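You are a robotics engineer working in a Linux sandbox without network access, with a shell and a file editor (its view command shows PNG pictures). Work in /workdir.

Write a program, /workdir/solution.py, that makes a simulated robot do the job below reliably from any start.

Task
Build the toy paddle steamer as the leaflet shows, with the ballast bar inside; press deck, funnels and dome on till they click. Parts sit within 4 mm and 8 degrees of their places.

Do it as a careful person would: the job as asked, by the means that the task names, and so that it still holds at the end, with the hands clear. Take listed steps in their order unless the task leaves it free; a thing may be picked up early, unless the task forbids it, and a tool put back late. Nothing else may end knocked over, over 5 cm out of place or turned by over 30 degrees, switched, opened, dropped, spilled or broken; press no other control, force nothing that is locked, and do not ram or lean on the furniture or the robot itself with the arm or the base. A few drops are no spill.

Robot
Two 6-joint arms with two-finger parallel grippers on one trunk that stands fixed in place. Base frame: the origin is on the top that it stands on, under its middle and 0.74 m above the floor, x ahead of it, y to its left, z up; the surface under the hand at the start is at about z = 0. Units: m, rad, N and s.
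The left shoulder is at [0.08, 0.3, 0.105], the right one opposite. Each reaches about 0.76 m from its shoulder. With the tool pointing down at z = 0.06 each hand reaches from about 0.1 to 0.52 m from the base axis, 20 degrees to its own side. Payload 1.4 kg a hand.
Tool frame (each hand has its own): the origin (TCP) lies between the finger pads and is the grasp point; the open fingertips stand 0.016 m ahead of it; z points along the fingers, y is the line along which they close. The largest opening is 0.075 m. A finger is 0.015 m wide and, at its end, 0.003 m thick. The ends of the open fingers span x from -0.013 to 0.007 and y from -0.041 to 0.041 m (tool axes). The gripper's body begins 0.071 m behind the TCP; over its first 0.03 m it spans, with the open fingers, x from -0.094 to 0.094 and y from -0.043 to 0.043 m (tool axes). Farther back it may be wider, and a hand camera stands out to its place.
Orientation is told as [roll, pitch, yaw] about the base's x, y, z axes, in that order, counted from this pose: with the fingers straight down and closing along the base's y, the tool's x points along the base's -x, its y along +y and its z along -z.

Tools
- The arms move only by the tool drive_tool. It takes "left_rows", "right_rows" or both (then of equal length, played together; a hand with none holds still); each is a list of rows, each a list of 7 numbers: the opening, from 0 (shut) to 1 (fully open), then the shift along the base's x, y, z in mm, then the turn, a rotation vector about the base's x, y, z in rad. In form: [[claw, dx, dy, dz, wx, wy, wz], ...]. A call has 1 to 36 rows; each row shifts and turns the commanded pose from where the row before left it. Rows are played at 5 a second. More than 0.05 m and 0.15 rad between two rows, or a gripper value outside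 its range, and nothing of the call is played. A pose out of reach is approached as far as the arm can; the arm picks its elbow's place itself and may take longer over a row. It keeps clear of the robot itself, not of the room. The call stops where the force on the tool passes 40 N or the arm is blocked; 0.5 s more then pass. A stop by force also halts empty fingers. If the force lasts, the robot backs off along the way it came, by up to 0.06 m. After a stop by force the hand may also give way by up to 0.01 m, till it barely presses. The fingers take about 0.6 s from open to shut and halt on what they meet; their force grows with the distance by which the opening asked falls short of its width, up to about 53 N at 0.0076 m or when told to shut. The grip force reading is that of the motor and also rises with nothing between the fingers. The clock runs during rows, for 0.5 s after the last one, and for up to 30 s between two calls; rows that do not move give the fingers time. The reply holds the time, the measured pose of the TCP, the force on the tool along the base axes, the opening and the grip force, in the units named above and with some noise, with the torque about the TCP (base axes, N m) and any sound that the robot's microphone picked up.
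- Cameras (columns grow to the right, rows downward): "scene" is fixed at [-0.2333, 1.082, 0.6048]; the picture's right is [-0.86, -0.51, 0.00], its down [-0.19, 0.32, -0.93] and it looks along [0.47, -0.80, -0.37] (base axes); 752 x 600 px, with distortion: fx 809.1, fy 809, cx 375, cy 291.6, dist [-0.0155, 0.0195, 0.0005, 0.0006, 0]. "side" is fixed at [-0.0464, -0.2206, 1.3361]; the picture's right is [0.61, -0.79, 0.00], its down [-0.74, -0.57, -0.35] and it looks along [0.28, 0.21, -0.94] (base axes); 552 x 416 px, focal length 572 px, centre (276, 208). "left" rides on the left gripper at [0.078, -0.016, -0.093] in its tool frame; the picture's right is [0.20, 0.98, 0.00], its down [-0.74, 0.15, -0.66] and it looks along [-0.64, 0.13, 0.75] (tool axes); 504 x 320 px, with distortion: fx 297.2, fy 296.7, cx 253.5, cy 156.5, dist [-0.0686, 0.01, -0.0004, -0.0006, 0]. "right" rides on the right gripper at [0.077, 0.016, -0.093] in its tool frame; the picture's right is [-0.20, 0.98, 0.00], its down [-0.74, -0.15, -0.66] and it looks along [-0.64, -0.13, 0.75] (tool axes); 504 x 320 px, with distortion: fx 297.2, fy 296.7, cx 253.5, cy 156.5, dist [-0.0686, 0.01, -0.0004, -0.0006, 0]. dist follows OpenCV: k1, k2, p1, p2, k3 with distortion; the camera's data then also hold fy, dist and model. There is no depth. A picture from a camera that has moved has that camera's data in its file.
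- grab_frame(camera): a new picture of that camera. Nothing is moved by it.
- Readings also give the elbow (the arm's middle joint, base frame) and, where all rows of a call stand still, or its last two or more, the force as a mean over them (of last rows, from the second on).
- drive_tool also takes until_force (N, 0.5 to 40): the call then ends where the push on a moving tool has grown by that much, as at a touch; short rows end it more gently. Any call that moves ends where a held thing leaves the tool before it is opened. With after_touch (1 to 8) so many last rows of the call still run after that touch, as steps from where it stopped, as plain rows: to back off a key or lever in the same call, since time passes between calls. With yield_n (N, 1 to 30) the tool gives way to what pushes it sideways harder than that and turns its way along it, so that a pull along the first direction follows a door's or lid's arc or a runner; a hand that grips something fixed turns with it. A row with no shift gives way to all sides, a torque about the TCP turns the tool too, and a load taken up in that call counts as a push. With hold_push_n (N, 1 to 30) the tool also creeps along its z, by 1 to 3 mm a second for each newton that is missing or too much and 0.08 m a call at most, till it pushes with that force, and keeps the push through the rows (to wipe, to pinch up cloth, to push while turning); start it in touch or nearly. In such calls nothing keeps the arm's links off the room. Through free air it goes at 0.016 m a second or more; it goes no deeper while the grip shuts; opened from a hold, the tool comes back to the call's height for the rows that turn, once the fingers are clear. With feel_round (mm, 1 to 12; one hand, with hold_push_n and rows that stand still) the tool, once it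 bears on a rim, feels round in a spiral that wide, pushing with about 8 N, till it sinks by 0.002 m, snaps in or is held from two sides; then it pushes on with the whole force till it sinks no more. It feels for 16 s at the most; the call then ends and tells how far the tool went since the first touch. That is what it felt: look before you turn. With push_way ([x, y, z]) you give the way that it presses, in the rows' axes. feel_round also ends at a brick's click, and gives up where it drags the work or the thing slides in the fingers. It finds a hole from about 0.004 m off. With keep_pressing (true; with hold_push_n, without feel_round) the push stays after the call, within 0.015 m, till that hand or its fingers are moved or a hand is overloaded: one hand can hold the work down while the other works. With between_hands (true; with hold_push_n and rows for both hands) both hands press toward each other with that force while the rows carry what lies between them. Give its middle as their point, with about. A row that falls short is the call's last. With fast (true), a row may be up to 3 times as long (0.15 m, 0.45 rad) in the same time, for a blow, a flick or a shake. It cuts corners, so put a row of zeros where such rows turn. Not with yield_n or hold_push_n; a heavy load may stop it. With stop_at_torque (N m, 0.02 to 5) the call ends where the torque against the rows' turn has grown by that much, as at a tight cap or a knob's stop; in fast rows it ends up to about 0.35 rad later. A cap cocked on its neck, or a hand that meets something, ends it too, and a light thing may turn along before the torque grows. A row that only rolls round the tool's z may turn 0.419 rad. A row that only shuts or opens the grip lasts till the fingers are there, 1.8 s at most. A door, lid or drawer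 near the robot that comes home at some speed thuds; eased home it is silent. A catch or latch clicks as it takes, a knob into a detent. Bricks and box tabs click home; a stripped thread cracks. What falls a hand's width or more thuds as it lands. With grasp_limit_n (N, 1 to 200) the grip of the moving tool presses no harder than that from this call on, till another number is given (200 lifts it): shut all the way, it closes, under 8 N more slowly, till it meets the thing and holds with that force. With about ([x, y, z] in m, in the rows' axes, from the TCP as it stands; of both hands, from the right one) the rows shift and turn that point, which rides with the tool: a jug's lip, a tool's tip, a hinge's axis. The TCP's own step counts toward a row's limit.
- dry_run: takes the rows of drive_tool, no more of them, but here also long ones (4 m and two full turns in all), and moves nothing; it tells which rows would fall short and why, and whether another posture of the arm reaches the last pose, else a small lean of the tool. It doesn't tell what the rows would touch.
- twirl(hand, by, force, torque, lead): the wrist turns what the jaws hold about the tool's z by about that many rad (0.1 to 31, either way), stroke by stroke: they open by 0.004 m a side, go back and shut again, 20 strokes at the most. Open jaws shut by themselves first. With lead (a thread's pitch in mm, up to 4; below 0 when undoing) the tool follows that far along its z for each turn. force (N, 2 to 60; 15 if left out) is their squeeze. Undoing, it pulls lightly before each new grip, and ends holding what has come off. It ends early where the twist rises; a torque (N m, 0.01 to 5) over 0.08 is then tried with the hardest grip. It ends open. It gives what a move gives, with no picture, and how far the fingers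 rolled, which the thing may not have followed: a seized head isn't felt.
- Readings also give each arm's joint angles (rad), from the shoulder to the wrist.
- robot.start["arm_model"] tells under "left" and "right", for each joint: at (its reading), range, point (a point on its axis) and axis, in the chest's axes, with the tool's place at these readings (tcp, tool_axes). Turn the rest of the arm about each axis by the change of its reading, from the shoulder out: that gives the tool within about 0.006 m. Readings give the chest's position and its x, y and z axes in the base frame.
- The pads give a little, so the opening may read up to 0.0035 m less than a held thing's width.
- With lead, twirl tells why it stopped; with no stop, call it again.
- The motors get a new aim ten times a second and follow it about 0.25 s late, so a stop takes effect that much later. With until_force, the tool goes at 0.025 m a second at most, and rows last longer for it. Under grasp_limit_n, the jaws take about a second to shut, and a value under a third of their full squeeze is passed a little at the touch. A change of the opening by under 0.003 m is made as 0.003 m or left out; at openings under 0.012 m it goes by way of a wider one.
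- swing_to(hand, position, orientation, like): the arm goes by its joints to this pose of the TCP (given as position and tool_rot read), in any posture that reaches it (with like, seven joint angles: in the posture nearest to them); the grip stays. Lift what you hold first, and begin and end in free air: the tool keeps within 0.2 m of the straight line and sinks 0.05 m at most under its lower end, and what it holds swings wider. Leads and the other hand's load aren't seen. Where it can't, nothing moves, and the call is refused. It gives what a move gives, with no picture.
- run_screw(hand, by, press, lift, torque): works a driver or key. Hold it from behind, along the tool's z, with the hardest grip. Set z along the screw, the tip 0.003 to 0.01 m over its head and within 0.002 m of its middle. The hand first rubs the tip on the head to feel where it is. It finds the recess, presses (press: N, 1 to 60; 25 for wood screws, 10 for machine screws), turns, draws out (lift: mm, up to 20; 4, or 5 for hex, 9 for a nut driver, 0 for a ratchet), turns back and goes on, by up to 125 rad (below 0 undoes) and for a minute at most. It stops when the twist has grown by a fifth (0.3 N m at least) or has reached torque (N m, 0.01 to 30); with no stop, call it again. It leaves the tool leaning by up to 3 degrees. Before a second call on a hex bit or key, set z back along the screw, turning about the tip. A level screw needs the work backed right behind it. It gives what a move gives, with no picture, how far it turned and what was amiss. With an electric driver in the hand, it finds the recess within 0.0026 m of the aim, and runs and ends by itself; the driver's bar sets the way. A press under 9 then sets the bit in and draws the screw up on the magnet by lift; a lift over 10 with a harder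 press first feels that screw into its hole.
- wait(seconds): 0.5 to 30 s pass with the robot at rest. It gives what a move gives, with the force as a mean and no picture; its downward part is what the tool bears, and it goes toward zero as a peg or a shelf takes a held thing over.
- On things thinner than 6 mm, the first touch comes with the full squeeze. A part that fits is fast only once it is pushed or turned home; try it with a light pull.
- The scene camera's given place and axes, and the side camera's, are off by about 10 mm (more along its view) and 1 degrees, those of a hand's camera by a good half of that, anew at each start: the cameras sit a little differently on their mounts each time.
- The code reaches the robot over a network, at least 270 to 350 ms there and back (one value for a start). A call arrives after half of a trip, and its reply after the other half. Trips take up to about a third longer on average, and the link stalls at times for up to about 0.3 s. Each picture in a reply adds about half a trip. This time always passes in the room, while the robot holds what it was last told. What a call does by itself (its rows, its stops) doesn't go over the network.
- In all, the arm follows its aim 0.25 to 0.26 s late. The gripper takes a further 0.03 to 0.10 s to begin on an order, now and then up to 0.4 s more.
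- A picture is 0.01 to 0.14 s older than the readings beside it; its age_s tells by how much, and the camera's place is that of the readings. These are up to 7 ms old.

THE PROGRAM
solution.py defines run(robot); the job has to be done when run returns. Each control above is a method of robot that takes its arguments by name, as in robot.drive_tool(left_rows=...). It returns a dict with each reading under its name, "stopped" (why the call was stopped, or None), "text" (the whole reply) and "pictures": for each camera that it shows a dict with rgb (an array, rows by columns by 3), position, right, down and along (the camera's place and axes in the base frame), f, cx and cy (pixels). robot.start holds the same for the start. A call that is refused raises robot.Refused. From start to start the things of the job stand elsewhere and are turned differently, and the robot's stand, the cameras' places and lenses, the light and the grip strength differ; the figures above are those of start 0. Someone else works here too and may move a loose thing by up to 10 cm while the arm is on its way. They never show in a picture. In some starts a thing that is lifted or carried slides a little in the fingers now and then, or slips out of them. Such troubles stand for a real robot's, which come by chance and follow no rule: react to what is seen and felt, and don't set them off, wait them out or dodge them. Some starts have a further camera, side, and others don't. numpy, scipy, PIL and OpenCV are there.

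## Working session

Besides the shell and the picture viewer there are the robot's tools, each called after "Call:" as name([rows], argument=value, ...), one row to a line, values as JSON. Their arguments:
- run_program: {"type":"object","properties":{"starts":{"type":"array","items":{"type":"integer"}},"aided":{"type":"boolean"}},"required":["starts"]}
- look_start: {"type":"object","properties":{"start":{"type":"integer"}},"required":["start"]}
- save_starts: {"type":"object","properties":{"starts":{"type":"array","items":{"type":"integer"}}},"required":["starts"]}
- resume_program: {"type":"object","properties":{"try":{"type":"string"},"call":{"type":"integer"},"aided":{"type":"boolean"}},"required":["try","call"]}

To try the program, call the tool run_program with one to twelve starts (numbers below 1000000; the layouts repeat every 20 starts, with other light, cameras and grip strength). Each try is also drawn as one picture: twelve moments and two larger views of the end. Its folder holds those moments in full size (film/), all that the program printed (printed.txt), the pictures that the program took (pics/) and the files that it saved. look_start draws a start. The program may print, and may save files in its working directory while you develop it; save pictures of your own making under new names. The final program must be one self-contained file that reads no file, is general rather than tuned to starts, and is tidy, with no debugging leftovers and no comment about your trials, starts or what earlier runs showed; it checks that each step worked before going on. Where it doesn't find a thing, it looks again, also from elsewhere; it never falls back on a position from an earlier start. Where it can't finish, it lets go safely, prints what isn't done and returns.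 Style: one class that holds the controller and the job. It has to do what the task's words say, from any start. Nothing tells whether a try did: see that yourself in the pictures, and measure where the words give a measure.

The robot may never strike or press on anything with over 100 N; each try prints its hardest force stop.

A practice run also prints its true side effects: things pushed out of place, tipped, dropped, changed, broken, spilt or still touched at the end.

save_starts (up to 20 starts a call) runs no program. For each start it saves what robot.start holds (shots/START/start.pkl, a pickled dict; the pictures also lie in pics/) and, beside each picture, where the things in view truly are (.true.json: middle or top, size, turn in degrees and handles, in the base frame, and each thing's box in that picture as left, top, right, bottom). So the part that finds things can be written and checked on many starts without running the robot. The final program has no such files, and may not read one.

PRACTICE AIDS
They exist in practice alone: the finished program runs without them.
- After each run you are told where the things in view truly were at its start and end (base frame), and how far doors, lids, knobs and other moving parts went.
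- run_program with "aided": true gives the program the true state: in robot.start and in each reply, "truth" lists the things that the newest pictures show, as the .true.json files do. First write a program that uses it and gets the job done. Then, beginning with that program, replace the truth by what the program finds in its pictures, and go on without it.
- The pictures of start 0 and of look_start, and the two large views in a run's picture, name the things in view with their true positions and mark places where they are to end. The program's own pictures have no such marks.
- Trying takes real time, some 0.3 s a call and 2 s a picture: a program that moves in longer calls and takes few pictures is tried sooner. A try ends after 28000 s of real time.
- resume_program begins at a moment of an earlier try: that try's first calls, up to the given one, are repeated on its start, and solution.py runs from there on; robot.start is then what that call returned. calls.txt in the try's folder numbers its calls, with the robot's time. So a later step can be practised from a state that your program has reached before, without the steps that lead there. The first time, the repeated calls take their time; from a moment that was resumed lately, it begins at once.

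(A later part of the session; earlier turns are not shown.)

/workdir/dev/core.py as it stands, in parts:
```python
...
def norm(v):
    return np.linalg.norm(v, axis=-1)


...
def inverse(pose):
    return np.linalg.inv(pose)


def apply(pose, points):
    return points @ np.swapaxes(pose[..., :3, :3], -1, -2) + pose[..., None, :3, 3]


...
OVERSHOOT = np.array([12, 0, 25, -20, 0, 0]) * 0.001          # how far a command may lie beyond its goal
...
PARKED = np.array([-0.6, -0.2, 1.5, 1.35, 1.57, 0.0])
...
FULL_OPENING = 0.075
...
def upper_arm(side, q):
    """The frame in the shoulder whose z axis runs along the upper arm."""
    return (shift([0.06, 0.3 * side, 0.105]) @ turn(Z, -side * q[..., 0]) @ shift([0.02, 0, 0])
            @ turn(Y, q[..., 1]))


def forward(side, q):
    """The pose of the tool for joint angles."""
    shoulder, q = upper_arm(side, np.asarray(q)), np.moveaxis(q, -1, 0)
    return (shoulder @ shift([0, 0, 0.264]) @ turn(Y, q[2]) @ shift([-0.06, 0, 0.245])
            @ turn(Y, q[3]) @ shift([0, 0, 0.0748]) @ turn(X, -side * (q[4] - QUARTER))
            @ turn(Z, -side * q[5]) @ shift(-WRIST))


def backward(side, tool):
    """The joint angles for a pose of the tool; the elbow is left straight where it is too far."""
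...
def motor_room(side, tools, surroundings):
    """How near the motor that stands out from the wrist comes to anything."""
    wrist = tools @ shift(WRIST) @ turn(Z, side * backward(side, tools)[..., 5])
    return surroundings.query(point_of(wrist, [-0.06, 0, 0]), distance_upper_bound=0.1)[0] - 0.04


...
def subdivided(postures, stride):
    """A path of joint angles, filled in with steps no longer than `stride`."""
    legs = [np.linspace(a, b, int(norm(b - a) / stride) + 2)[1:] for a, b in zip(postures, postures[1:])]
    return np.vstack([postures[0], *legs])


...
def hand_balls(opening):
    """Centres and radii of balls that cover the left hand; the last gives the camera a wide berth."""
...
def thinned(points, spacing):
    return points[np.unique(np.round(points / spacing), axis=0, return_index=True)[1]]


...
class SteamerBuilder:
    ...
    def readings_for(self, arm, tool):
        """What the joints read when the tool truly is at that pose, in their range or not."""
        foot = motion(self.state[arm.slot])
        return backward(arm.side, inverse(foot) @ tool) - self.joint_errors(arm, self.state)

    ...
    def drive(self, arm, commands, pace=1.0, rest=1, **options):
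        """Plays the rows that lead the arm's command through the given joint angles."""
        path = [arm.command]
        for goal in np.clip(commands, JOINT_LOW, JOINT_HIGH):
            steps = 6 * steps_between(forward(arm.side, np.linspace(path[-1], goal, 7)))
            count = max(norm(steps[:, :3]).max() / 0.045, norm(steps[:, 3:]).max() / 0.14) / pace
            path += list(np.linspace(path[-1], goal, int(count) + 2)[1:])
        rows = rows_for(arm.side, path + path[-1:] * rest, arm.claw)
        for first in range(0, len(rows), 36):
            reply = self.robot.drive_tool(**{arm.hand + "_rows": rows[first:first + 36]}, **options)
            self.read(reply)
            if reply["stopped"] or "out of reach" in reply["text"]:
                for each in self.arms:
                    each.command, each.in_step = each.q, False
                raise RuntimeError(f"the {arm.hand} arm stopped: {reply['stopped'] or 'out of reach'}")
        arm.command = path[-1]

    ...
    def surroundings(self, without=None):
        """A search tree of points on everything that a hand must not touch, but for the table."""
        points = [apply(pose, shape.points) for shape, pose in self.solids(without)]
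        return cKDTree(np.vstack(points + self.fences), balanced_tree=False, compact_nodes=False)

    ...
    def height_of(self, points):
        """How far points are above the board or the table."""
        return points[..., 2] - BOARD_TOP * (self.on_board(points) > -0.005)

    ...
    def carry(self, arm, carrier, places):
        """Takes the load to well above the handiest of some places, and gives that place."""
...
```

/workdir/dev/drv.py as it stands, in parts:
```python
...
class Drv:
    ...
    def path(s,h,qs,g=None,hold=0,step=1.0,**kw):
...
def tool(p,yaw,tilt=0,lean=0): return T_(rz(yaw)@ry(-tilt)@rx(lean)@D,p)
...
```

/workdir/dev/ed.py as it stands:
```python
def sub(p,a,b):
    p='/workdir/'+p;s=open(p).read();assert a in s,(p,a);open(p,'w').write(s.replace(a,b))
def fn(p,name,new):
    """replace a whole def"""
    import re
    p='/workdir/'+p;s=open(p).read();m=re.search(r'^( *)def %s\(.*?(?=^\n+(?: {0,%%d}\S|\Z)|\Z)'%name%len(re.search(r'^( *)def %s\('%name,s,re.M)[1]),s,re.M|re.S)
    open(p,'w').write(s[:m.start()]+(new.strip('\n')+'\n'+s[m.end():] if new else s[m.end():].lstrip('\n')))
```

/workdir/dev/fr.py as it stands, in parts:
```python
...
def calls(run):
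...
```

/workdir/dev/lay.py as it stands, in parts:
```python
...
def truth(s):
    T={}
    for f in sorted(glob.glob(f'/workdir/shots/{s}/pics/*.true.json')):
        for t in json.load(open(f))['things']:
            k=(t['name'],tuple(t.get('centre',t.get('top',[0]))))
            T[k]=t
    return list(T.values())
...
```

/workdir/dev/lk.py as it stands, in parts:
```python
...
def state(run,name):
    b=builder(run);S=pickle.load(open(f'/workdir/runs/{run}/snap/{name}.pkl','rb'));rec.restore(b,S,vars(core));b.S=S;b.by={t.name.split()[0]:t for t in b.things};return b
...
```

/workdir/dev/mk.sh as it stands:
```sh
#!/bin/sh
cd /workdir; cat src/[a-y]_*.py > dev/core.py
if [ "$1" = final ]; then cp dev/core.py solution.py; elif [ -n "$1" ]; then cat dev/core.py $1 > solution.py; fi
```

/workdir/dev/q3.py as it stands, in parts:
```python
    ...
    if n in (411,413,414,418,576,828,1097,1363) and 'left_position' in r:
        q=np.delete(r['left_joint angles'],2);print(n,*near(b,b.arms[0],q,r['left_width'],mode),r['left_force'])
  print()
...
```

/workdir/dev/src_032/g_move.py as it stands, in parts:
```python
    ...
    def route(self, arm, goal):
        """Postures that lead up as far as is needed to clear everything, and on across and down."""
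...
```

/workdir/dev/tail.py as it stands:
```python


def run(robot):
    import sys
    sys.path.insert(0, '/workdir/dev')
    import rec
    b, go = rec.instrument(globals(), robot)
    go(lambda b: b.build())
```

```bash
cd /workdir && grep -n "body_room\|own_room\|self.clearance" src/*.py | cut -c1-190; cat src/h_plan.py; cat dev/ed.py; ls dev | grep src_
```

```text
src/a_geo.py:177:def body_room(side, q, opening):
src/f_find.py:172:                    + 20 * ramp(self.clearance(arm, tools, surroundings), 0.025, 0.005)
src/g_move.py:48:        if self.own_room(arm, self.tool_at(arm, np.array(onward + others)), opening).min() < -0.002:
src/g_move.py:153:    def own_room(self, arm, tools, opening):
src/g_move.py:155:        return np.minimum(body_room(arm.side, self.readings_for(arm, tools) + OVERSHOOT, opening),
src/g_move.py:156:                          body_room(arm.side, backward(arm.side, tools), opening) + 0.004)
src/g_move.py:172:                       self.own_room(arm, tools, opening) + 0.008], axis=0)
src/g_move.py:185:            room = min(self.clearance(arm, self.tool_at(arm, subdivided(across, 0.06)), surroundings).min(),
src/g_move.py:186:                       self.own_room(arm, self.tool_at(arm, np.array(up + down)), 0.05).min() + 0.018)
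src/h_plan.py:47:                own = self.own_room(arm, lifted(tools[some][free, None], [0, rise, 0.05]), opening).min(axis=1)
src/i_job.py:12:            if (room > radii).all() and self.own_room(arm, tools, opening).min() > 2 * margin:
src/i_job.py:86:        room = np.minimum(self.clearance(arm, above, self.surroundings(part)), 0.008)
    # -----------------------------------------------------------------------------------------
    # Choosing the hand, the grasp and, if need be, a stop on the way
    # -----------------------------------------------------------------------------------------

    def strain(self, arm, q):
        """A cost for postures near the end of a joint's range or of the arm's reach.

        The reach that an arm gains by a forward offset is not relied on.
        """
        room, offset = joint_room(q), self.state[arm.slot][0]
        cost, able = np.interp(room, [0.03, 0.08, 0.15, 0.25], [3, 1, 0.3, 0], left=np.inf), room >= 0.03
        cost[able] += (6 * ramp(q[able, 2] - 0.36 * ramp(offset, 0.01, 0.025), 0.75, 0.4)
                       + 6 * ramp(abs(offset) * fading(arm.side, q[able], offset), 0.003, 0.012))
        return cost

    def awkwardness(self, arm, tools, widths, rise, surroundings, seating=None):
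        """A cost for poses of the tool that it also has to rise from; infinite where it can't.

        `seating` is the part that is put on or pressed home at these poses, if any.
        """
        cost, downward = np.full(tools.shape[:-2], np.inf), tools[..., 2, 2] < -0.15
        cost[downward] = np.maximum(*[self.strain(arm, self.readings_for(arm, lifted(tools[downward], height)))
                                      for height in (0, rise)])
        able, sight = np.isfinite(cost), tools[..., 2, :3] @ arm.camera.local[:3, 2]
        cost += 1.5 * (1 + tools[..., 2, 2]) + 2 * ramp(sight, -0.7, 0.1)
        if seating:
            cost += 8 * ramp(sight - seating.sight, 0, 0.3)
        if seating and seating.clicks:
            q = self.readings_for(arm, tools[able])
            cost[able] += 2 * ramp(joint_room(q + push_lead(arm.side, q, 25)), 0, -0.2)
        for width in np.unique(widths):
            some = able & (widths == width)
            opening = min(width + JAW_PLAY, FULL_OPENING)
            centres, radii = hand_balls(opening)
            placed = apply(tools[some], centres)
            floor = (self.height_of(placed) - radii).min(axis=-1)
            fine = np.where(floor > 0, 3 * ramp(floor, 0.002, 0), np.inf)
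            if surroundings:
                room = np.minimum(np.sign(floor), motor_room(arm.side, tools[some], surroundings))
                for drawn_back in (0, 0.03):
                    free = room > -0.003
                    balls = placed[free] - drawn_back * tools[some][free, None, :3, 2]
                    near = surroundings.query(balls, eps=0.05, distance_upper_bound=0.08)[0]
                    room[free] = np.minimum(room[free], (near - radii).min(axis=-1))
                fine += np.interp(room / MM, [-3, 0, 3, 8], [30, 4, 1, 0], left=np.inf)
                free = np.isfinite(fine)
                own = self.own_room(arm, lifted(tools[some][free, None], [0, rise, 0.05]), opening).min(axis=1)
                fine[free] += np.interp(own / MM, [0, 5, 15], [2.5, 0.8, 0], left=np.inf)
            cost[some] += fine
        return cost

    def tried_before(self, in_vain, tools):
        """A cost for poses of the tool that are like one of those that have been tried in vain."""
        return sum(1.5 * ramp((tools[..., :3, :3] * tried[:3, :3]).sum(axis=(-2, -1)), 2.5, 3)
                   * (norm(tools[..., :3, 3] - tried[:3, 3]) < 0.02) for tried in in_vain)

    def grasp_costs(self, part, pose, rise, surroundings=None, seating=None):
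        """The cost of holding a part at a pose, for each arm, twin and grasp."""
        tools = (pose @ part.twins)[:, None] @ part.grasps.tools
        costs = [self.awkwardness(arm, tools, part.grasps.widths, rise, surroundings, seating)
                 for arm in self.arms]
        return costs + part.grasps.costs / 2 + self.tried_before(part.tried_grasps, tools)

    def stops_for(self, part, surroundings):
        """Poses in which a part can be put down, at the freest spots of the board."""
        spots = apply(self.pose_of(self.board),
                      np.mgrid[-0.14:0.15:0.01, -0.35:0.36:0.01, BOARD_TOP:1].reshape(3, -1).T)
        room = np.minimum(surroundings.query(spots + [0, 0, 0.015])[0], self.on_board(spots) + 0.03)
        upright = (self.pose_of(part) @ part.twins)[:, 2, 2].max() > 0.7
        lying = np.vstack([headings(part, rest, 12) @ resting(part.shape, rest)
                           for rest in (part.rests if upright else (*part.rests, *part.tips_from))])
        points, stops = thinned(part.shape.points, 0.008), []
        for _ in range(5):
            spot = spots[room.argmax()]
            room[norm(spots - spot) < 0.1] = -1
            placed = apply(shift(spot) @ lying, points)
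            free = surroundings.query(placed, distance_upper_bound=0.02)[0].min(axis=1) > 0.01
            stops += list(shift(spot) @ lying[free])
        return stops

    def costs_ahead(self, costs):
        """From the costs of the grasps at the seat and at each stop, those of going on to the seat."""
        ahead = costs[:1]
        for _ in range(3):
            onward = STOP_COST + (costs[1:] + ahead.min(axis=0)).min(axis=(1, 2), keepdims=True)
            ahead = np.vstack([costs[:1], costs[1:] + onward])
        return ahead

    def plan(self, part, askew=False):
        """The arm and grasp with which to take a part, and its next stop; None for its seat."""
        part.grasps = grasps_of(part, askew)
        pose, tools = self.pose_of(part), part.twins[:, None] @ part.grasps.tools
        surroundings = self.surroundings(part)
        taking = self.grasp_costs(part, pose, 0.02, surroundings)
        seating = self.grasp_costs(part, self.seat_of(part), part.mouths[0] + HOVER, surroundings, part)
        costs = np.where(part.grasps.seats, seating.min(axis=1), np.inf)[None]
        stops, checked, refusals = [None], {0}, 0
        while refusals < MOST_REFUSALS:
            if len(stops) == 1 and (taking.min(axis=1) + costs).min() > STOP_COST:
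                stops += self.stops_for(part, surroundings)
                costs = np.array([*costs] + [self.grasp_costs(part, at, 0.02).min(axis=1) for at in stops[1:]])
            total = taking.min(axis=1) + self.costs_ahead(costs)
            if np.isinf(total.min()):
                break
            stop, side, grasp = np.unravel_index(total.argmin(), total.shape)
            twin = taking[side, :, grasp].argmin()
            arm, tool, width = self.arms[side], tools[twin, grasp], part.grasps.widths[grasp]
            way = [pose @ backed_off(part, tool), pose @ tool, lifted(pose @ tool, 0.025)]
            if stop not in checked:
                checked.add(stop)
                costs[stop] = self.grasp_costs(part, stops[stop], 0.02, surroundings).min(axis=1)
            elif self.reaches(arm, way, min(width + JAW_PLAY, FULL_OPENING)):
                return Record(arm=arm, tool=tool, width=width, stop=stops[stop], cost=total.min())
            else:
                refusals += 1
                taking[side] += self.tried_before([pose @ tool], pose @ tools) / 2
                taking[side, twin, grasp] = np.inf
        if askew:
            raise RuntimeError(f"no hand can get at the {part.name}")
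        return self.plan(part, askew=True)

def sub(p,a,b):
    p='/workdir/'+p;s=open(p).read();assert a in s,(p,a);open(p,'w').write(s.replace(a,b))
def fn(p,name,new):
    """replace a whole def"""
    import re
    p='/workdir/'+p;s=open(p).read();m=re.search(r'^( *)def %s\(.*?(?=^\n+(?: {0,%%d}\S|\Z)|\Z)'%name%len(re.search(r'^( *)def %s\('%name,s,re.M)[1]),s,re.M|re.S)
    open(p,'w').write(s[:m.start()]+(new.strip('\n')+'\n'+s[m.end():] if new else s[m.end():].lstrip('\n')))
src_018
src_021
src_023
src_024
src_025
src_026
src_027
src_029
src_030
src_031
src_032
```

```bash
cd /workdir/dev && export OMP_NUM_THREADS=1 && diff -r src_032 ../src && cp core.py core_032.py && cp ../solution.py solution_033.py && python - <<'E'
from ed import *
fn('src/a_geo.py','body_room','''
def body_room(side, q, centres, radii):
    """How much farther balls on the tool are from its own arm and the parked one than a hand has to stay."""
    def off_axis(points, length):
        return norm(points - np.clip(points[..., 2:], 0, length) * [0, 0, 1])

    placed, rooms = apply(forward(side, q), centres), []
    for whose, angles, margin in [(side, q, 0.012), (-side, PARKED, 0.035)]:
        foot, arm = placed - [0.06, 0.3 * whose, 0], apply(inverse(upper_arm(whose, angles)), placed)
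        rooms += [distances - radius - margin for distances, radius in
                  [(off_axis(foot, 0.06), 0.06), (norm(arm), 0.042), (off_axis(arm, 0.264), 0.03)]]
    return (np.min(rooms, axis=0) - radii).min(axis=-1)
''')
fn('src/g_move.py','own_room','''
    def own_room(self, arm, tools, opening):
        """How much nearer the hand may come to the robot itself, by its readings as well as in truth."""
        centres, radii = hand_balls(opening)
        hand = centres[:-1] * [1, arm.side, 1], radii[:-1]
        return np.minimum(body_room(arm.side, self.readings_for(arm, tools) + OVERSHOOT, *hand),
                          body_room(arm.side, backward(arm.side, tools), *hand) + 0.004)
''')
fn('src/g_move.py','clearance','''
    def clearance(self, arm, tools, surroundings):
        """How near the hand and its load come to anything, for each pose of the tool."""
        opening = round(max(arm.opening, arm.claw * FULL_OPENING), 3)
        centres, radii = hand_balls(opening)
        own = self.own_room(arm, tools, opening)
        if arm.load:
            load = apply(arm.hold, thinned(arm.load.shape.points, 0.008))
            own = np.minimum(own, body_room(arm.side, backward(arm.side, tools), load, 0))
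            centres, radii = np.vstack([centres, load]), np.r_[radii, np.full(len(load), 0.002)]
        placed = apply(tools, centres)
        near = np.minimum(surroundings.query(placed, eps=0.1, distance_upper_bound=0.1)[0], self.height_of(placed))
        return np.min([(near - radii).min(axis=-1), motor_room(arm.side, tools, surroundings), own + 0.008], axis=0)
''')
E
cd /workdir; sh dev/mk.sh; diff dev/core_032.py dev/core.py; awk 'length>115 {print FILENAME":"FNR": "$0}' src/*.py
```

```text
177,178c177,178
< def body_room(side, q, opening):
<     """How much farther the hand is from its own arm and the parked one than the robot lets it come."""
---
> def body_room(side, q, centres, radii):
>     """How much farther balls on the tool are from its own arm and the parked one than a hand has to stay."""
182,183c182
<     centres, radii = [values[:-1] for values in hand_balls(opening)]
<     placed, rooms = apply(forward(side, q), centres * [1, side, 1]), []
---
>     placed, rooms = apply(forward(side, q), centres), []
1704,1705c1703,1706
<         return np.minimum(body_room(arm.side, self.readings_for(arm, tools) + OVERSHOOT, opening),
<                           body_room(arm.side, backward(arm.side, tools), opening) + 0.004)
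---
>         centres, radii = hand_balls(opening)
>         hand = centres[:-1] * [1, arm.side, 1], radii[:-1]
>         return np.minimum(body_room(arm.side, self.readings_for(arm, tools) + OVERSHOOT, *hand),
>                           body_room(arm.side, backward(arm.side, tools), *hand) + 0.004)
1714a1716
>         own = self.own_room(arm, tools, opening)
1716a1719
>             own = np.minimum(own, body_room(arm.side, backward(arm.side, tools), load, 0))
1720,1721c1723
<         return np.min([(near - radii).min(axis=-1), motor_room(arm.side, tools, surroundings),
<                        self.own_room(arm, tools, opening) + 0.008], axis=0)
---
>         return np.min([(near - radii).min(axis=-1), motor_room(arm.side, tools, surroundings), own + 0.008], axis=0)
src/f_find.py:197:         """Has a close look at where a part seems to be, till it is clear how it lies; tells whether it is there."""
src/g_move.py:175:         return np.min([(near - radii).min(axis=-1), motor_room(arm.side, tools, surroundings), own + 0.008], axis=0)
```

```bash
cd /workdir/dev && export OMP_NUM_THREADS=1 && python - <<'E'
from ed import *
sub('src/g_move.py','''        return np.min([(near - radii).min(axis=-1), motor_room(arm.side, tools, surroundings), own + 0.008], axis=0)''',
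'''        motor = motor_room(arm.side, tools, surroundings)
        return np.min([(near - radii).min(axis=-1), motor, own + 0.008], axis=0)''')
sub('src/f_find.py','"""Has a close look at where a part seems to be, till it is clear how it lies; tells whether it is there."""',
'"""Looks closely at where a part seems to be till it is clear how it lies; tells whether it is there."""')
E
sh mk.sh; cat > rt.py <<'E'
from lk import *
import core_032 as old
np.set_printoptions(precision=3,suppress=True,linewidth=190)
class Stop(Exception):pass
n=ch=0
for f in sorted(glob.glob('../runs/0[23][019]_*/snap/carry_*.pkl')):
    run=f.split('/')[2]
    if run<'029':continue
    b=state(run,os.path.basename(f)[:-4]);arm=[a for a in b.arms if a.load][0]
    got=[]
    def tr(arm,goal,opening=None): got.append(goal);raise Stop
    b.travel=tr
    try:b.carry(arm,arm.load.carrier,arm.load.seat[None])
    except (Stop,RuntimeError):pass
    sur=b.surroundings(arm.load);load=apply(arm.hold,thinned(arm.load.shape.points,0.008))
    for goal in got+[PARKED]:
        res=[]
        for which in (old,core):
            for m in ('clearance','own_room'): setattr(b,m,getattr(which.SteamerBuilder,m).__get__(b))
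            up,on=b.route(arm,goal);way=subdivided([arm.q,*up,*on],0.06)
            res.append((len(way),round(float(forward(arm.side,way)[:,2,3].max()),3),round(float(body_room(arm.side,way,load,0).min()+0.012),3)))
        n+=1
        if res[0]!=res[1] or res[1][2]<0.02: ch+=1;print(run,os.path.basename(f),arm.load.name,'park' if goal is PARKED else 'seat',res,flush=True)
print(n,ch)
E
timeout 560 python rt.py
```

```text
029_start126 carry_378.pkl cabin park [(29, 0.254, 0.032), (42, 0.254, 0.032)]
029_start141 carry_235.pkl lifebuoy park [(43, 0.254, 0.025), (53, 0.254, 0.025)]
030_start146 carry_364.pkl cabin park [(29, 0.254, 0.032), (38, 0.254, 0.032)]
031_start166 carry_305.pkl cabin park [(29, 0.254, 0.033), (42, 0.254, 0.033)]
997 4
```

```bash
cd /workdir/dev && export OMP_NUM_THREADS=1 && python - <<'E'
from lk import *
import core_032 as old
for run,n in [('031_start166',305),('029_start126',378),('030_start146',364)]:
    b=state(run,f'carry_{n}');arm=b.arms[0]
    C={c[0]:c for c in pickle.load(open(f'../runs/{run}/calls.pkl','rb'))}
    k=n+1
    while C[k+1][1]=='drive_tool':k+=1
    goal=np.delete(C[k][3]['left_joint angles'],2);load=apply(arm.hold,thinned(arm.load.shape.points,0.008))
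    for which in (old,core):
        for m in ('clearance','own_room'): setattr(b,m,getattr(which.SteamerBuilder,m).__get__(b))
        t=time.time();up,on=b.route(arm,goal);way=subdivided([arm.q,*up,*on],0.06)
        print(run,len(way),forward(1,way)[:,2,3].max().round(3),(body_room(1,way,load,0).min()+0.012).round(3),way.min(0).round(2),'%.1fs'%(time.time()-t))
E
cd /workdir; sh dev/mk.sh dev/tail.py; python dev/tidy.py; cp -r src dev/src_034
```

```text
031_start166 64 0.174 -0.001 [-0.35 -0.65  1.73  0.94  1.02 -0.53] 0.2s
031_start166 72 0.224 0.027 [-0.35 -0.81  1.56  0.94  1.02 -0.53] 0.2s
029_start126 64 0.173 -0.001 [-0.35 -0.65  1.69  0.96  1.   -0.53] 0.2s
029_start126 72 0.223 0.028 [-0.36 -0.81  1.54  0.96  1.   -0.53] 0.2s
030_start146 62 0.173 -0.002 [-0.36 -0.64  1.75  0.95  1.   -0.52] 0.2s
030_start146 71 0.223 0.026 [-0.36 -0.8   1.59  0.95  1.   -0.52] 0.2s
unused def run
unused def __init__
attrs never read {'members'}
undefined set()
2299 lines; longest 115 ; >115: 0
['SteamerBuilder']
['print(f"Mishap: {trouble}")', 'print(f"Giving up: {trouble}")', 'print("Not on, or not heard to click: " + ", ".join(left) if left else "The steamer is built.")']
```

Call:
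run_program(starts=[246,251,252,259], aided=true)

```text
start 246: the program ran to its end; ended at 1532 s after 721 calls; force stops 0; side effects: none; picture: runs/034_start246/film.png
truly, at the start (base frame, m): ballast bar middle [0.423, 0.18, 0.017], turned 98.0 degrees; paddle wheel middle [0.22, 0.179, 0.036], turned -90.0 degrees; toy cabin middle [0.148, 0.295, 0.02], turned 99.0 degrees; cabin roof middle [0.415, -0.22, 0.03], turned -90.0 degrees; toy wheelhouse middle [0.434, -0.403, 0.023], turned -104.0 degrees; toy lifebuoy middle [0.179, -0.354, 0.014], turned -147.0 degrees; toy barrel middle [0.176, 0.066, 0.022], turned -75.0 degrees; toy mast middle [0.225, -0.21, 0.049], turned -90.0 degrees; toy deck middle [0.332, 0.279, 0.04], turned 112.0 degrees; toy funnel middle [0.369, 0.073, 0.02], turned 53.0 degrees; toy funnel middle [0.364, -0.104, 0.02], turned -97.0 degrees; wheelhouse dome middle [0.322, -0.376, 0.018], turned 167.0 degrees; yellow t-shirt middle [0.274, 0.514, 0.032], its own corners (two of the hem, then the upper outer ends) [[0.185, 0.506, 0.002], [0.259, 0.519, 0.001], [0.318, 0.416, 0.001], [0.215, 0.59, 0.001]], the middle of its top edge [0.361, 0.491, 0.002], 22% lying open; toy hull middle [0.295, -0.019, 0.037], turned -90.0 degrees; grey work board middle [0.315, -0.02, 0.02], turned -90.0 degrees; paddle steamer leaflet middle [0.565, -0.02, 0.133], turned -90.0 degrees
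truly, at the end (base frame, m): ballast bar middle [0.293, -0.011, 0.023], turned -91.0 degrees; paddle wheel middle [0.294, 0.113, 0.043], turned -90.0 degrees; toy cabin middle [0.293, -0.016, 0.063], turned -90.0 degrees; cabin roof middle [0.294, -0.016, 0.088], turned -90.0 degrees; toy wheelhouse middle [0.293, -0.052, 0.105], turned 89.0 degrees; toy lifebuoy middle [0.294, 0.058, 0.054], turned -28.0 degrees; toy barrel middle [0.293, -0.085, 0.062], turned -30.0 degrees; toy mast middle [0.292, -0.129, 0.087], turned 149.0 degrees; toy deck middle [0.293, -0.011, 0.068], turned -91.0 degrees; toy funnel middle [0.293, -0.017, 0.108], turned -75.0 degrees; toy funnel middle [0.293, 0.023, 0.108], turned 117.0 degrees; wheelhouse dome middle [0.293, -0.052, 0.125], turned 166.0 degrees; yellow t-shirt middle [0.274, 0.514, 0.032], its own corners (two of the hem, then the upper outer ends) [[0.185, 0.506, 0.002], [0.259, 0.519, 0.001], [0.318, 0.416, 0.001], [0.215, 0.59, 0.001]], the middle of its top edge [0.361, 0.491, 0.002], 22% lying open
The steamer is built.
calls 721 real 2654 cpu 118 sim 1531.4 MB 343

start 251: the program ran to its end; ended at 1362 s after 690 calls; force stops 0; side effects: none; picture: runs/034_start251/film.png
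truly, at the start (base frame, m): ballast bar middle [0.268, 0.213, 0.017], turned -96.0 degrees; paddle wheel middle [0.22, 0.129, 0.036], turned -90.0 degrees; toy cabin middle [0.158, 0.019, 0.022], turned -120.0 degrees; cabin roof middle [0.415, -0.27, 0.03], turned -90.0 degrees; toy wheelhouse middle [0.461, -0.452, 0.019], turned -163.0 degrees; toy lifebuoy middle [0.15, -0.416, 0.01], turned 22.0 degrees; toy barrel middle [0.394, -0.443, 0.013], turned 153.0 degrees; toy mast middle [0.225, -0.26, 0.049], turned -90.0 degrees; toy deck middle [0.422, 0.244, 0.04], turned 105.0 degrees; toy funnel middle [0.37, -0.14, 0.02], turned 121.0 degrees; toy funnel middle [0.383, -0.097, 0.02], turned 153.0 degrees; wheelhouse dome middle [0.236, -0.408, 0.018], turned -26.0 degrees; yellow t-shirt middle [0.274, 0.464, 0.032], its own corners (two of the hem, then the upper outer ends) [[0.185, 0.456, 0.002], [0.259, 0.469, 0.001], [0.318, 0.366, 0.001], [0.215, 0.54, 0.001]], the middle of its top edge [0.361, 0.441, 0.002], 22% lying open; toy hull middle [0.295, -0.069, 0.037], turned -90.0 degrees; grey work board middle [0.315, -0.07, 0.02], turned -90.0 degrees; paddle steamer leaflet middle [0.565, -0.07, 0.133], turned -90.0 degrees
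truly, at the end (base frame, m): ballast bar middle [0.295, -0.06, 0.023], turned -90.0 degrees; paddle wheel middle [0.296, 0.065, 0.043], turned -90.0 degrees; toy cabin middle [0.296, -0.065, 0.063], turned -89.0 degrees; cabin roof middle [0.296, -0.064, 0.088], turned -89.0 degrees; toy wheelhouse middle [0.297, -0.099, 0.105], turned 1.0 degrees; toy lifebuoy middle [0.295, 0.01, 0.054], turned 172.0 degrees; toy barrel middle [0.296, -0.134, 0.062], turned -71.0 degrees; toy mast middle [0.296, -0.177, 0.087], turned -75.0 degrees; toy deck middle [0.296, -0.059, 0.068], turned -90.0 degrees; toy funnel middle [0.296, -0.065, 0.108], turned -88.0 degrees; toy funnel middle [0.296, -0.025, 0.108], turned 173.0 degrees; wheelhouse dome middle [0.297, -0.099, 0.125], turned -163.0 degrees; yellow t-shirt middle [0.274, 0.464, 0.032], its own corners (two of the hem, then the upper outer ends) [[0.185, 0.456, 0.002], [0.259, 0.469, 0.001], [0.318, 0.366, 0.001], [0.215, 0.54, 0.001]], the middle of its top edge [0.361, 0.441, 0.002], 22% lying open; toy hull middle [0.296, -0.065, 0.037], turned -90.0 degrees; grey work board middle [0.315, -0.07, 0.02], turned -90.0 degrees
The steamer is built.
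calls 690 real 2542 cpu 108 sim 1362.0 MB 338

start 252: the program ran to its end; ended at 1799 s after 955 calls; force stops 0; side effects: none; picture: runs/034_start252/film.png
truly, at the start (base frame, m): ballast bar middle [0.235, 0.349, 0.017], turned -70.0 degrees; paddle wheel middle [0.22, 0.229, 0.036], turned -90.0 degrees; toy cabin middle [0.315, 0.3, 0.023], turned -90.0 degrees; cabin roof middle [0.415, -0.17, 0.03], turned -90.0 degrees; toy wheelhouse middle [0.274, -0.306, 0.028], turned -87.0 degrees; toy lifebuoy middle [0.15, -0.223, 0.01], turned 148.0 degrees; toy barrel middle [0.232, -0.031, 0.022], turned -92.0 degrees; toy mast middle [0.225, -0.16, 0.049], turned -90.0 degrees; toy deck middle [0.474, 0.333, 0.039], turned -41.0 degrees; toy funnel middle [0.387, 0.051, 0.02], turned -40.0 degrees; toy funnel middle [0.282, -0.243, 0.02], turned 55.0 degrees; wheelhouse dome middle [0.166, -0.297, 0.018], turned 75.0 degrees; grey work board middle [0.315, 0.03, 0.02], turned -90.0 degrees; yellow t-shirt middle [0.274, 0.564, 0.032], its own corners (two of the hem, then the upper outer ends) [[0.185, 0.556, 0.002], [0.259, 0.569, 0.001], [0.318, 0.466, 0.001], [0.215, 0.64, 0.001]], the middle of its top edge [0.361, 0.541, 0.002], 22% lying open; paddle steamer leaflet middle [0.565, 0.03, 0.133], turned -90.0 degrees; toy hull middle [0.295, 0.031, 0.037], turned -90.0 degrees
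truly, at the end (base frame, m): ballast bar middle [0.29, 0.037, 0.023], turned -90.0 degrees; paddle wheel middle [0.288, 0.162, 0.043], turned -90.0 degrees; toy cabin middle [0.29, 0.032, 0.063], turned -89.0 degrees; cabin roof middle [0.29, 0.033, 0.088], turned -89.0 degrees; toy wheelhouse middle [0.291, -0.003, 0.105], turned -89.0 degrees; toy lifebuoy middle [0.289, 0.107, 0.054], turned -15.0 degrees; toy barrel middle [0.29, -0.036, 0.062], turned -77.0 degrees; toy mast middle [0.291, -0.081, 0.087], turned -94.0 degrees; toy deck middle [0.29, 0.037, 0.068], turned -90.0 degrees; toy funnel middle [0.29, 0.071, 0.108], turned 76.0 degrees; toy funnel middle [0.29, 0.031, 0.108], turned 50.0 degrees; wheelhouse dome middle [0.291, -0.003, 0.125], turned -60.0 degrees; yellow t-shirt middle [0.274, 0.564, 0.032], its own corners (two of the hem, then the upper outer ends) [[0.185, 0.556, 0.002], [0.259, 0.569, 0.001], [0.318, 0.466, 0.001], [0.215, 0.64, 0.001]], the middle of its top edge [0.361, 0.541, 0.002], 22% lying open
The steamer is built.
calls 955 real 3342 cpu 146 sim 1798.4 MB 336

start 259: the program ran to its end; ended at 1521 s after 786 calls; force stops 0; side effects: none; picture: runs/034_start259/film.png
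truly, at the start (base frame, m): ballast bar middle [0.2, 0.084, 0.017], turned -160.0 degrees; paddle wheel middle [0.22, 0.179, 0.036], turned -90.0 degrees; toy cabin middle [0.292, 0.32, 0.023], turned 69.0 degrees; cabin roof middle [0.415, -0.22, 0.03], turned -90.0 degrees; toy wheelhouse middle [0.479, -0.391, 0.023], turned 56.0 degrees; toy lifebuoy middle [0.176, -0.386, 0.012], turned -121.0 degrees; toy barrel middle [0.217, -0.299, 0.022], turned -123.0 degrees; toy mast middle [0.225, -0.21, 0.049], turned -90.0 degrees; toy deck middle [0.388, 0.275, 0.04], turned 92.0 degrees; toy funnel middle [0.368, 0.074, 0.02], turned 164.0 degrees; toy funnel middle [0.371, -0.118, 0.02], turned 99.0 degrees; wheelhouse dome middle [0.411, -0.372, 0.018], turned -98.0 degrees; yellow t-shirt middle [0.274, 0.514, 0.032], its own corners (two of the hem, then the upper outer ends) [[0.185, 0.506, 0.002], [0.259, 0.519, 0.001], [0.318, 0.416, 0.001], [0.215, 0.59, 0.001]], the middle of its top edge [0.361, 0.491, 0.002], 22% lying open; toy hull middle [0.295, -0.019, 0.037], turned -90.0 degrees; grey work board middle [0.315, -0.02, 0.02], turned -90.0 degrees; paddle steamer leaflet middle [0.565, -0.02, 0.133], turned -90.0 degrees
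truly, at the end (base frame, m): ballast bar middle [0.289, -0.008, 0.023], turned -89.0 degrees; paddle wheel middle [0.288, 0.116, 0.043], turned -88.0 degrees; toy cabin middle [0.29, -0.014, 0.063], turned -88.0 degrees; cabin roof middle [0.289, -0.013, 0.088], turned -90.0 degrees; toy wheelhouse middle [0.289, -0.049, 0.105], turned 180.0 degrees; toy lifebuoy middle [0.288, 0.061, 0.054], turned 27.0 degrees; toy barrel middle [0.291, -0.083, 0.062], turned 134.0 degrees; toy mast middle [0.293, -0.126, 0.087], turned -73.0 degrees; toy deck middle [0.29, -0.009, 0.068], turned -88.0 degrees; toy funnel middle [0.29, -0.015, 0.108], turned -59.0 degrees; toy funnel middle [0.289, 0.025, 0.108], turned -43.0 degrees; wheelhouse dome middle [0.289, -0.049, 0.125], turned -113.0 degrees; yellow t-shirt middle [0.274, 0.514, 0.032], its own corners (two of the hem, then the upper outer ends) [[0.185, 0.506, 0.002], [0.259, 0.519, 0.001], [0.318, 0.416, 0.001], [0.215, 0.59, 0.001]], the middle of its top edge [0.361, 0.491, 0.002], 22% lying open
Mishap: the cabin is not where it was
The steamer is built.
calls 786 real 2602 cpu 128 sim 1521.0 MB 330
```

```bash
cd /workdir && sh dev/mk.sh final && diff -r src dev/src_034 && tail -4 solution.py && python dev/tidy.py && for s in 246 251 252 259; do echo "== $s $(wc -l < runs/034_start$s/log.txt) lines"; grep "!!" runs/034_start$s/log.txt | cut -c1-220; done; echo "leant count:"; grep -c leant runs/034_*/log.txt; grep -E "^ ?plan |^> mount" runs/034_start252/log.txt | cut -c1-150
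```

```text
def run(robot):
    SteamerBuilder(robot).build()
unused def run
unused def __init__
attrs never read {'members'}
undefined set()
2299 lines; longest 115 ; >115: 0
['SteamerBuilder']
['print(f"Mishap: {trouble}")', 'print(f"Giving up: {trouble}")', 'print("Not on, or not heard to click: " + ", ".join(left) if left else "The steamer is built.")']
== 246 584 lines
   !! 188 None ['heard: snap']
   !! 469 None ['heard: snap']
   !! 558 None ['heard: snap']
   !! 636 None ['heard: snap']
== 251 594 lines
   !! 225 None ['heard: snap']
   !! 478 None ['heard: snap']
   !! 540 None ['heard: snap']
   !! 621 None ['heard: snap']
== 252 724 lines
   !! 189 None ['heard: snap']
   !! 496 None ['heard: snap']
   !! 741 None ['heard: snap']
   !! 852 None ['heard: snap']
== 259 625 lines
   !! 181 None ['heard: snap']
   !! 505 None ['heard: snap']
   !! 617 None ['heard: snap']
   !! 707 None ['heard: snap']
leant count:
runs/034_start246/log.txt:0
runs/034_start251/log.txt:0
runs/034_start252/log.txt:0
runs/034_start259/log.txt:0
> mount ballast bar #56 t=140
 plan ballast bar #63 left cost 0.71 w20 tilt 0 stop None
> mount paddle wheel #98 t=240
 plan paddle wheel #105 left cost 0.90 w52 tilt 0 stop None
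> mount deck #146 t=316
 plan deck #153 left cost 0.20 w8 tilt 5 stop None
> mount lifebuoy #197 t=420
 plan lifebuoy #205 right cost 3.61 w33 tilt 5 stop None
> mount barrel #240 t=510
 plan barrel #248x2 left cost 0.01 w20 tilt 1 stop None
> mount cabin #292 t=610
 plan cabin #299 left cost 0.25 w46 tilt 0 stop None
> mount roof #341 t=697
 plan roof #349 right cost 1.24 w52 tilt 20 stop None
> mount rear funnel #389 t=784
 plan rear funnel #397 left cost 6.22 w22 tilt 0 stop (array([376.9, 283. ,  20. ]), np.float64(0.0)) [3s]
> mount rear funnel #419 t=846
 plan rear funnel #426 left cost 2.22 w22 tilt 40 stop None
> mount front funnel #505 t=989
 plan front funnel #513 right cost 6.61 w22 tilt 0 stop (array([ 255. , -208.9,   20. ]), np.float64(0.0)) [3s]
> mount front funnel #531 t=1044
 plan front funnel #538 right cost 2.62 w22 tilt 40 stop None
> mount wheelhouse #750 t=1379
 plan wheelhouse #786 right cost 1.13 w32 tilt 10 stop None
> mount dome #818 t=1527
 plan dome #825 right cost 2.58 w38 tilt 32 stop None
> mount mast #861 t=1606
 plan mast #891 right cost 0.31 w15 tilt 15 stop None
```

```bash
cd /workdir && awk '/> mount front funnel #531/{f=1} /> mount wheelhouse/{f=0} f' runs/034_start252/log.txt | grep -v "look \|line_up" | cut -c1-170; grep -n "MOST_" solution.py | head -8
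```

```text
> mount front funnel #531 t=1044
 > locate front funnel #531 t=1044
   recognise front funnel #537 0.79:64@254,-204 0.78:63@254,-205
  examine front funnel #537x6 True [ 235.1 -193.6   20. ] y-120 t90 truth [ 236. -193.   20.] y60 t90 est-true [-0.9 -0.6 -0. ]
 plan front funnel #538 right cost 2.62 w22 tilt 40 stop None
 > pick_up front funnel #538 t=1051
  glide right #541 miss [-0.7  2.4 -0.4  7.2 -3.9 -0.5] F[ 0.8 -3.7 -2.2] w48.2
  glide right #542 miss [  4.2   8.1   0.7  34.9 -17.5  -2. ] F[-1.6  2.7  3.1] w48.2
  set_opening right 0 #552 F[1.6 1.5 1.2] w20.7 g47
  glide right #553 miss [ -1.9  -1.5  -1.9 -10.9  20.3  12.1] F[ 0.9 -0.3 -3.6] w20.7
 > carry right deck #553 t=1087
 > enter right 0.0125 #554 t=1094
  sink right 0.1332 #560x3 False left 7.2 F[-5.3 -3.4  2.8] w20.7
  foot_error front funnel #561 [-0.4  0.   2.9] turn [-10.2  -7.3  -6.2] truth [290.  34. 119.] y52 t1 est-true [ 0.6 -1.   3.1]
  sink right 0.1332 #572x3 True left -2.5 F[-4.  -2.1  1.5] w20.7
  sink right 0.1248 #575x2 False left 5.7 F[-4.7 -2.4  2.5] w20.7
  foot_error front funnel #576 [0.  0.4 5.9] turn [-31.9  -5.9   3.8] truth [291.  34. 109.] y52 t2 est-true [ 0.7 -1.3  3.4]
  foot_error front funnel #576 [ 0.   0.4 -6.6] turn [-31.9  -5.9   3.8] truth [291.  34. 109.] y52 t2 est-true [ 0.7 -1.3  3.4]
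  sink right 0.1331 #591x3 False left 6.7 F[-3.4 -2.8  3.1] w20.7
  foot_error front funnel #592 [-0.2  0.2  2.7] turn [-21.5 -10.8  -8. ] truth [290.  33. 119.] y51 t1 est-true [1.  0.1 2.8]
  sink right 0.133 #604x4 True left -2.2 F[-2.7 -1.4  2.3] w20.7
  sink right 0.1247 #607x2 False left 4.9 F[-5.7 -2.5  2.9] w20.7
  foot_error front funnel #608 [0.2 0.4 5.8] turn [-49.7 -10.1  -5.5] truth [291.  33. 110.] y51 t3 est-true [ 0.9 -0.6  2. ]
  foot_error front funnel #608 [ 0.2  0.4 -6.7] turn [-49.7 -10.1  -5.5] truth [291.  33. 110.] y51 t3 est-true [ 0.9 -0.6  2. ]
  sink right 0.1329 #619x3 True left -1.2 F[-3.2 -0.7  1.1] w20.7
  sink right 0.1246 #623x3 False left 5.4 F[-4.5 -3.3  2.9] w20.7
  foot_error front funnel #624 [0.3 0.5 6.1] turn [-57.1  -8.2  -6.1] truth [291.  33. 110.] y51 t3 est-true [ 1.  -0.4  2.2]
  foot_error front funnel #624 [ 0.3  0.5 -6.4] turn [-57.1  -8.2  -6.1] truth [291.  33. 110.] y51 t3 est-true [ 1.  -0.4  2.2]
  sink right 0.1328 #639x3 False left 6.8 F[-7.2 -2.4  1.4] w20.7
  foot_error front funnel #640 [-4.7 -0.4  3.4] turn [-29.5  12.    3.7] truth [289.  36. 120.] y51 t2 est-true [ 1.4 -0.4  2.4]
  sink right 0.1328 #655x3 False left 6.6 F[-3.7 -1.7  3.1] w20.7
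  foot_error front funnel #656 [-4.3 -3.4  3.3] turn [-29.6   2.    4.8] truth [286.  35. 120.] y51 t1 est-true [1.4 0.5 2.3]
  glide right #659 miss [-0.4  0.1 -0.1  3.4 -9.5  1.8] F[-8.2 -1.4 -2.2] w20.7
  sink right 0.1328 #662x3 False left 7.0 F[-4.6 -2.1  2.1] w20.7
  foot_error front funnel #663 [-2.5  1.3  3.1] turn [-14.2   2.6   6.8] truth [291.  34. 120.] y51 t1 est-true [ 0.8 -0.7  2.2]
  sink right 0.1328 #680x3 True left -0.9 F[-2.4 -0.1  0.7] w20.7
  sink right 0.1244 #684x3 False left 4.4 F[-3.6 -3.2  3. ] w20.7
  foot_error front funnel #685 [0.2 0.4 5.4] turn [-65.6 -11.9   0.9] truth [291.  32. 110.] y50 t4 est-true [ 0.8 -1.   1.4]
  foot_error front funnel #685 [ 0.2  0.4 -7.1] turn [-65.6 -11.9   0.9] truth [291.  32. 110.] y50 t4 est-true [ 0.8 -1.   1.4]
  glide right #689 miss [ 0.1  0.4  2.   5.8 -6.7  1.9] F[7.6 1.1 1.6] w20.7
  sink right 0.1328 #692x3 False left 6.4 F[-4.6 -1.9  3. ] w20.7
  foot_error front funnel #693 [-3.1 -4.   3.4] turn [-46.1  12.1   1. ] truth [286.  34. 120.] y50 t2 est-true [ 0.8 -0.9  2.2]
  glide right #696 miss [-0.2  0.1 -0.2  1.3 -4.9  6.4] F[-8.  -1.3 -1.4] w20.7
  sink right 0.1327 #713x3 False left 6.3 F[-4.8 -1.4  2.5] w20.7
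  foot_error front funnel #714 [-2.   1.2  2.8] turn [-32.9   4.9   1.9] truth [291.  33. 120.] y50 t2 est-true [ 0.7 -0.9  1.8]
  glide right #717 miss [-0.2 -0.1 -0.1 -1.3 -4.5 -0.5] F[ 7.4  1.7 -0.2] w20.7
  sink right 0.1326 #723x3 False left 6.2 F[-4.6 -2.2  2.4] w20.7
  foot_error front funnel #724 [-2.5 -3.2  2.4] turn [-26.9  -2.6  -1.2] truth [287.  33. 120.] y50 t2 est-true [-0.1 -0.5  1.5]
  sink right 0.1326 #736x3 True left -3.0 F[-2.9  0.1  0.1] w20.7
  sink right 0.1243 #739x2 False left 4.1 F[-4.6 -2.7  2.2] w20.7
  foot_error front funnel #740 [0.3 0.3 4.8] turn [-46.4  -6.7   0.7] truth [290.  31. 110.] y50 t3 est-true [ 0.8 -1.   1.1]
 > press right front funnel #740 t=1360
   !! 741 None ['heard: snap']
  drive right #741 [297.3  23.  124.8] F[-3.4 -0.7 11.7] w20.4
  drive right #742 [295.3  23.4 127. ] F[-2.2 -0.6  0.4] w20.4
 > let_go right #742 t=1366
  set_opening right 0.0304 #744 F[-0.1  0.1 -0.8] w30.5 g0
  glide right #745 miss [-0.4  0.6 -0.  -4.4 -7.4  4.7] F[-7.9 -1.  -2.1] w30.5
 inspect front funnel right #750x5 None off [0.1 0.2 0.3] 4 [289.8  30.4 107.2] y-90 t0 truth [290.  31. 108.] y50 t0 est-true [-0.2 -0.6 -0.8]
1070:MOST_TAPS = 14          # how often a part is tapped on its place before it is gripped anew
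1071:MOST_REFUSALS = 80      # how many grasps may turn out to be too near the robot's own body
1072:MOST_TRIES = 25         # how often work on one part is taken up before the job is given up
1862:        while refusals < MOST_REFUSALS:
2044:        for _ in range(MOST_TAPS):
2267:        while self.undone() and self.undone()[0].tries < MOST_TRIES:
```

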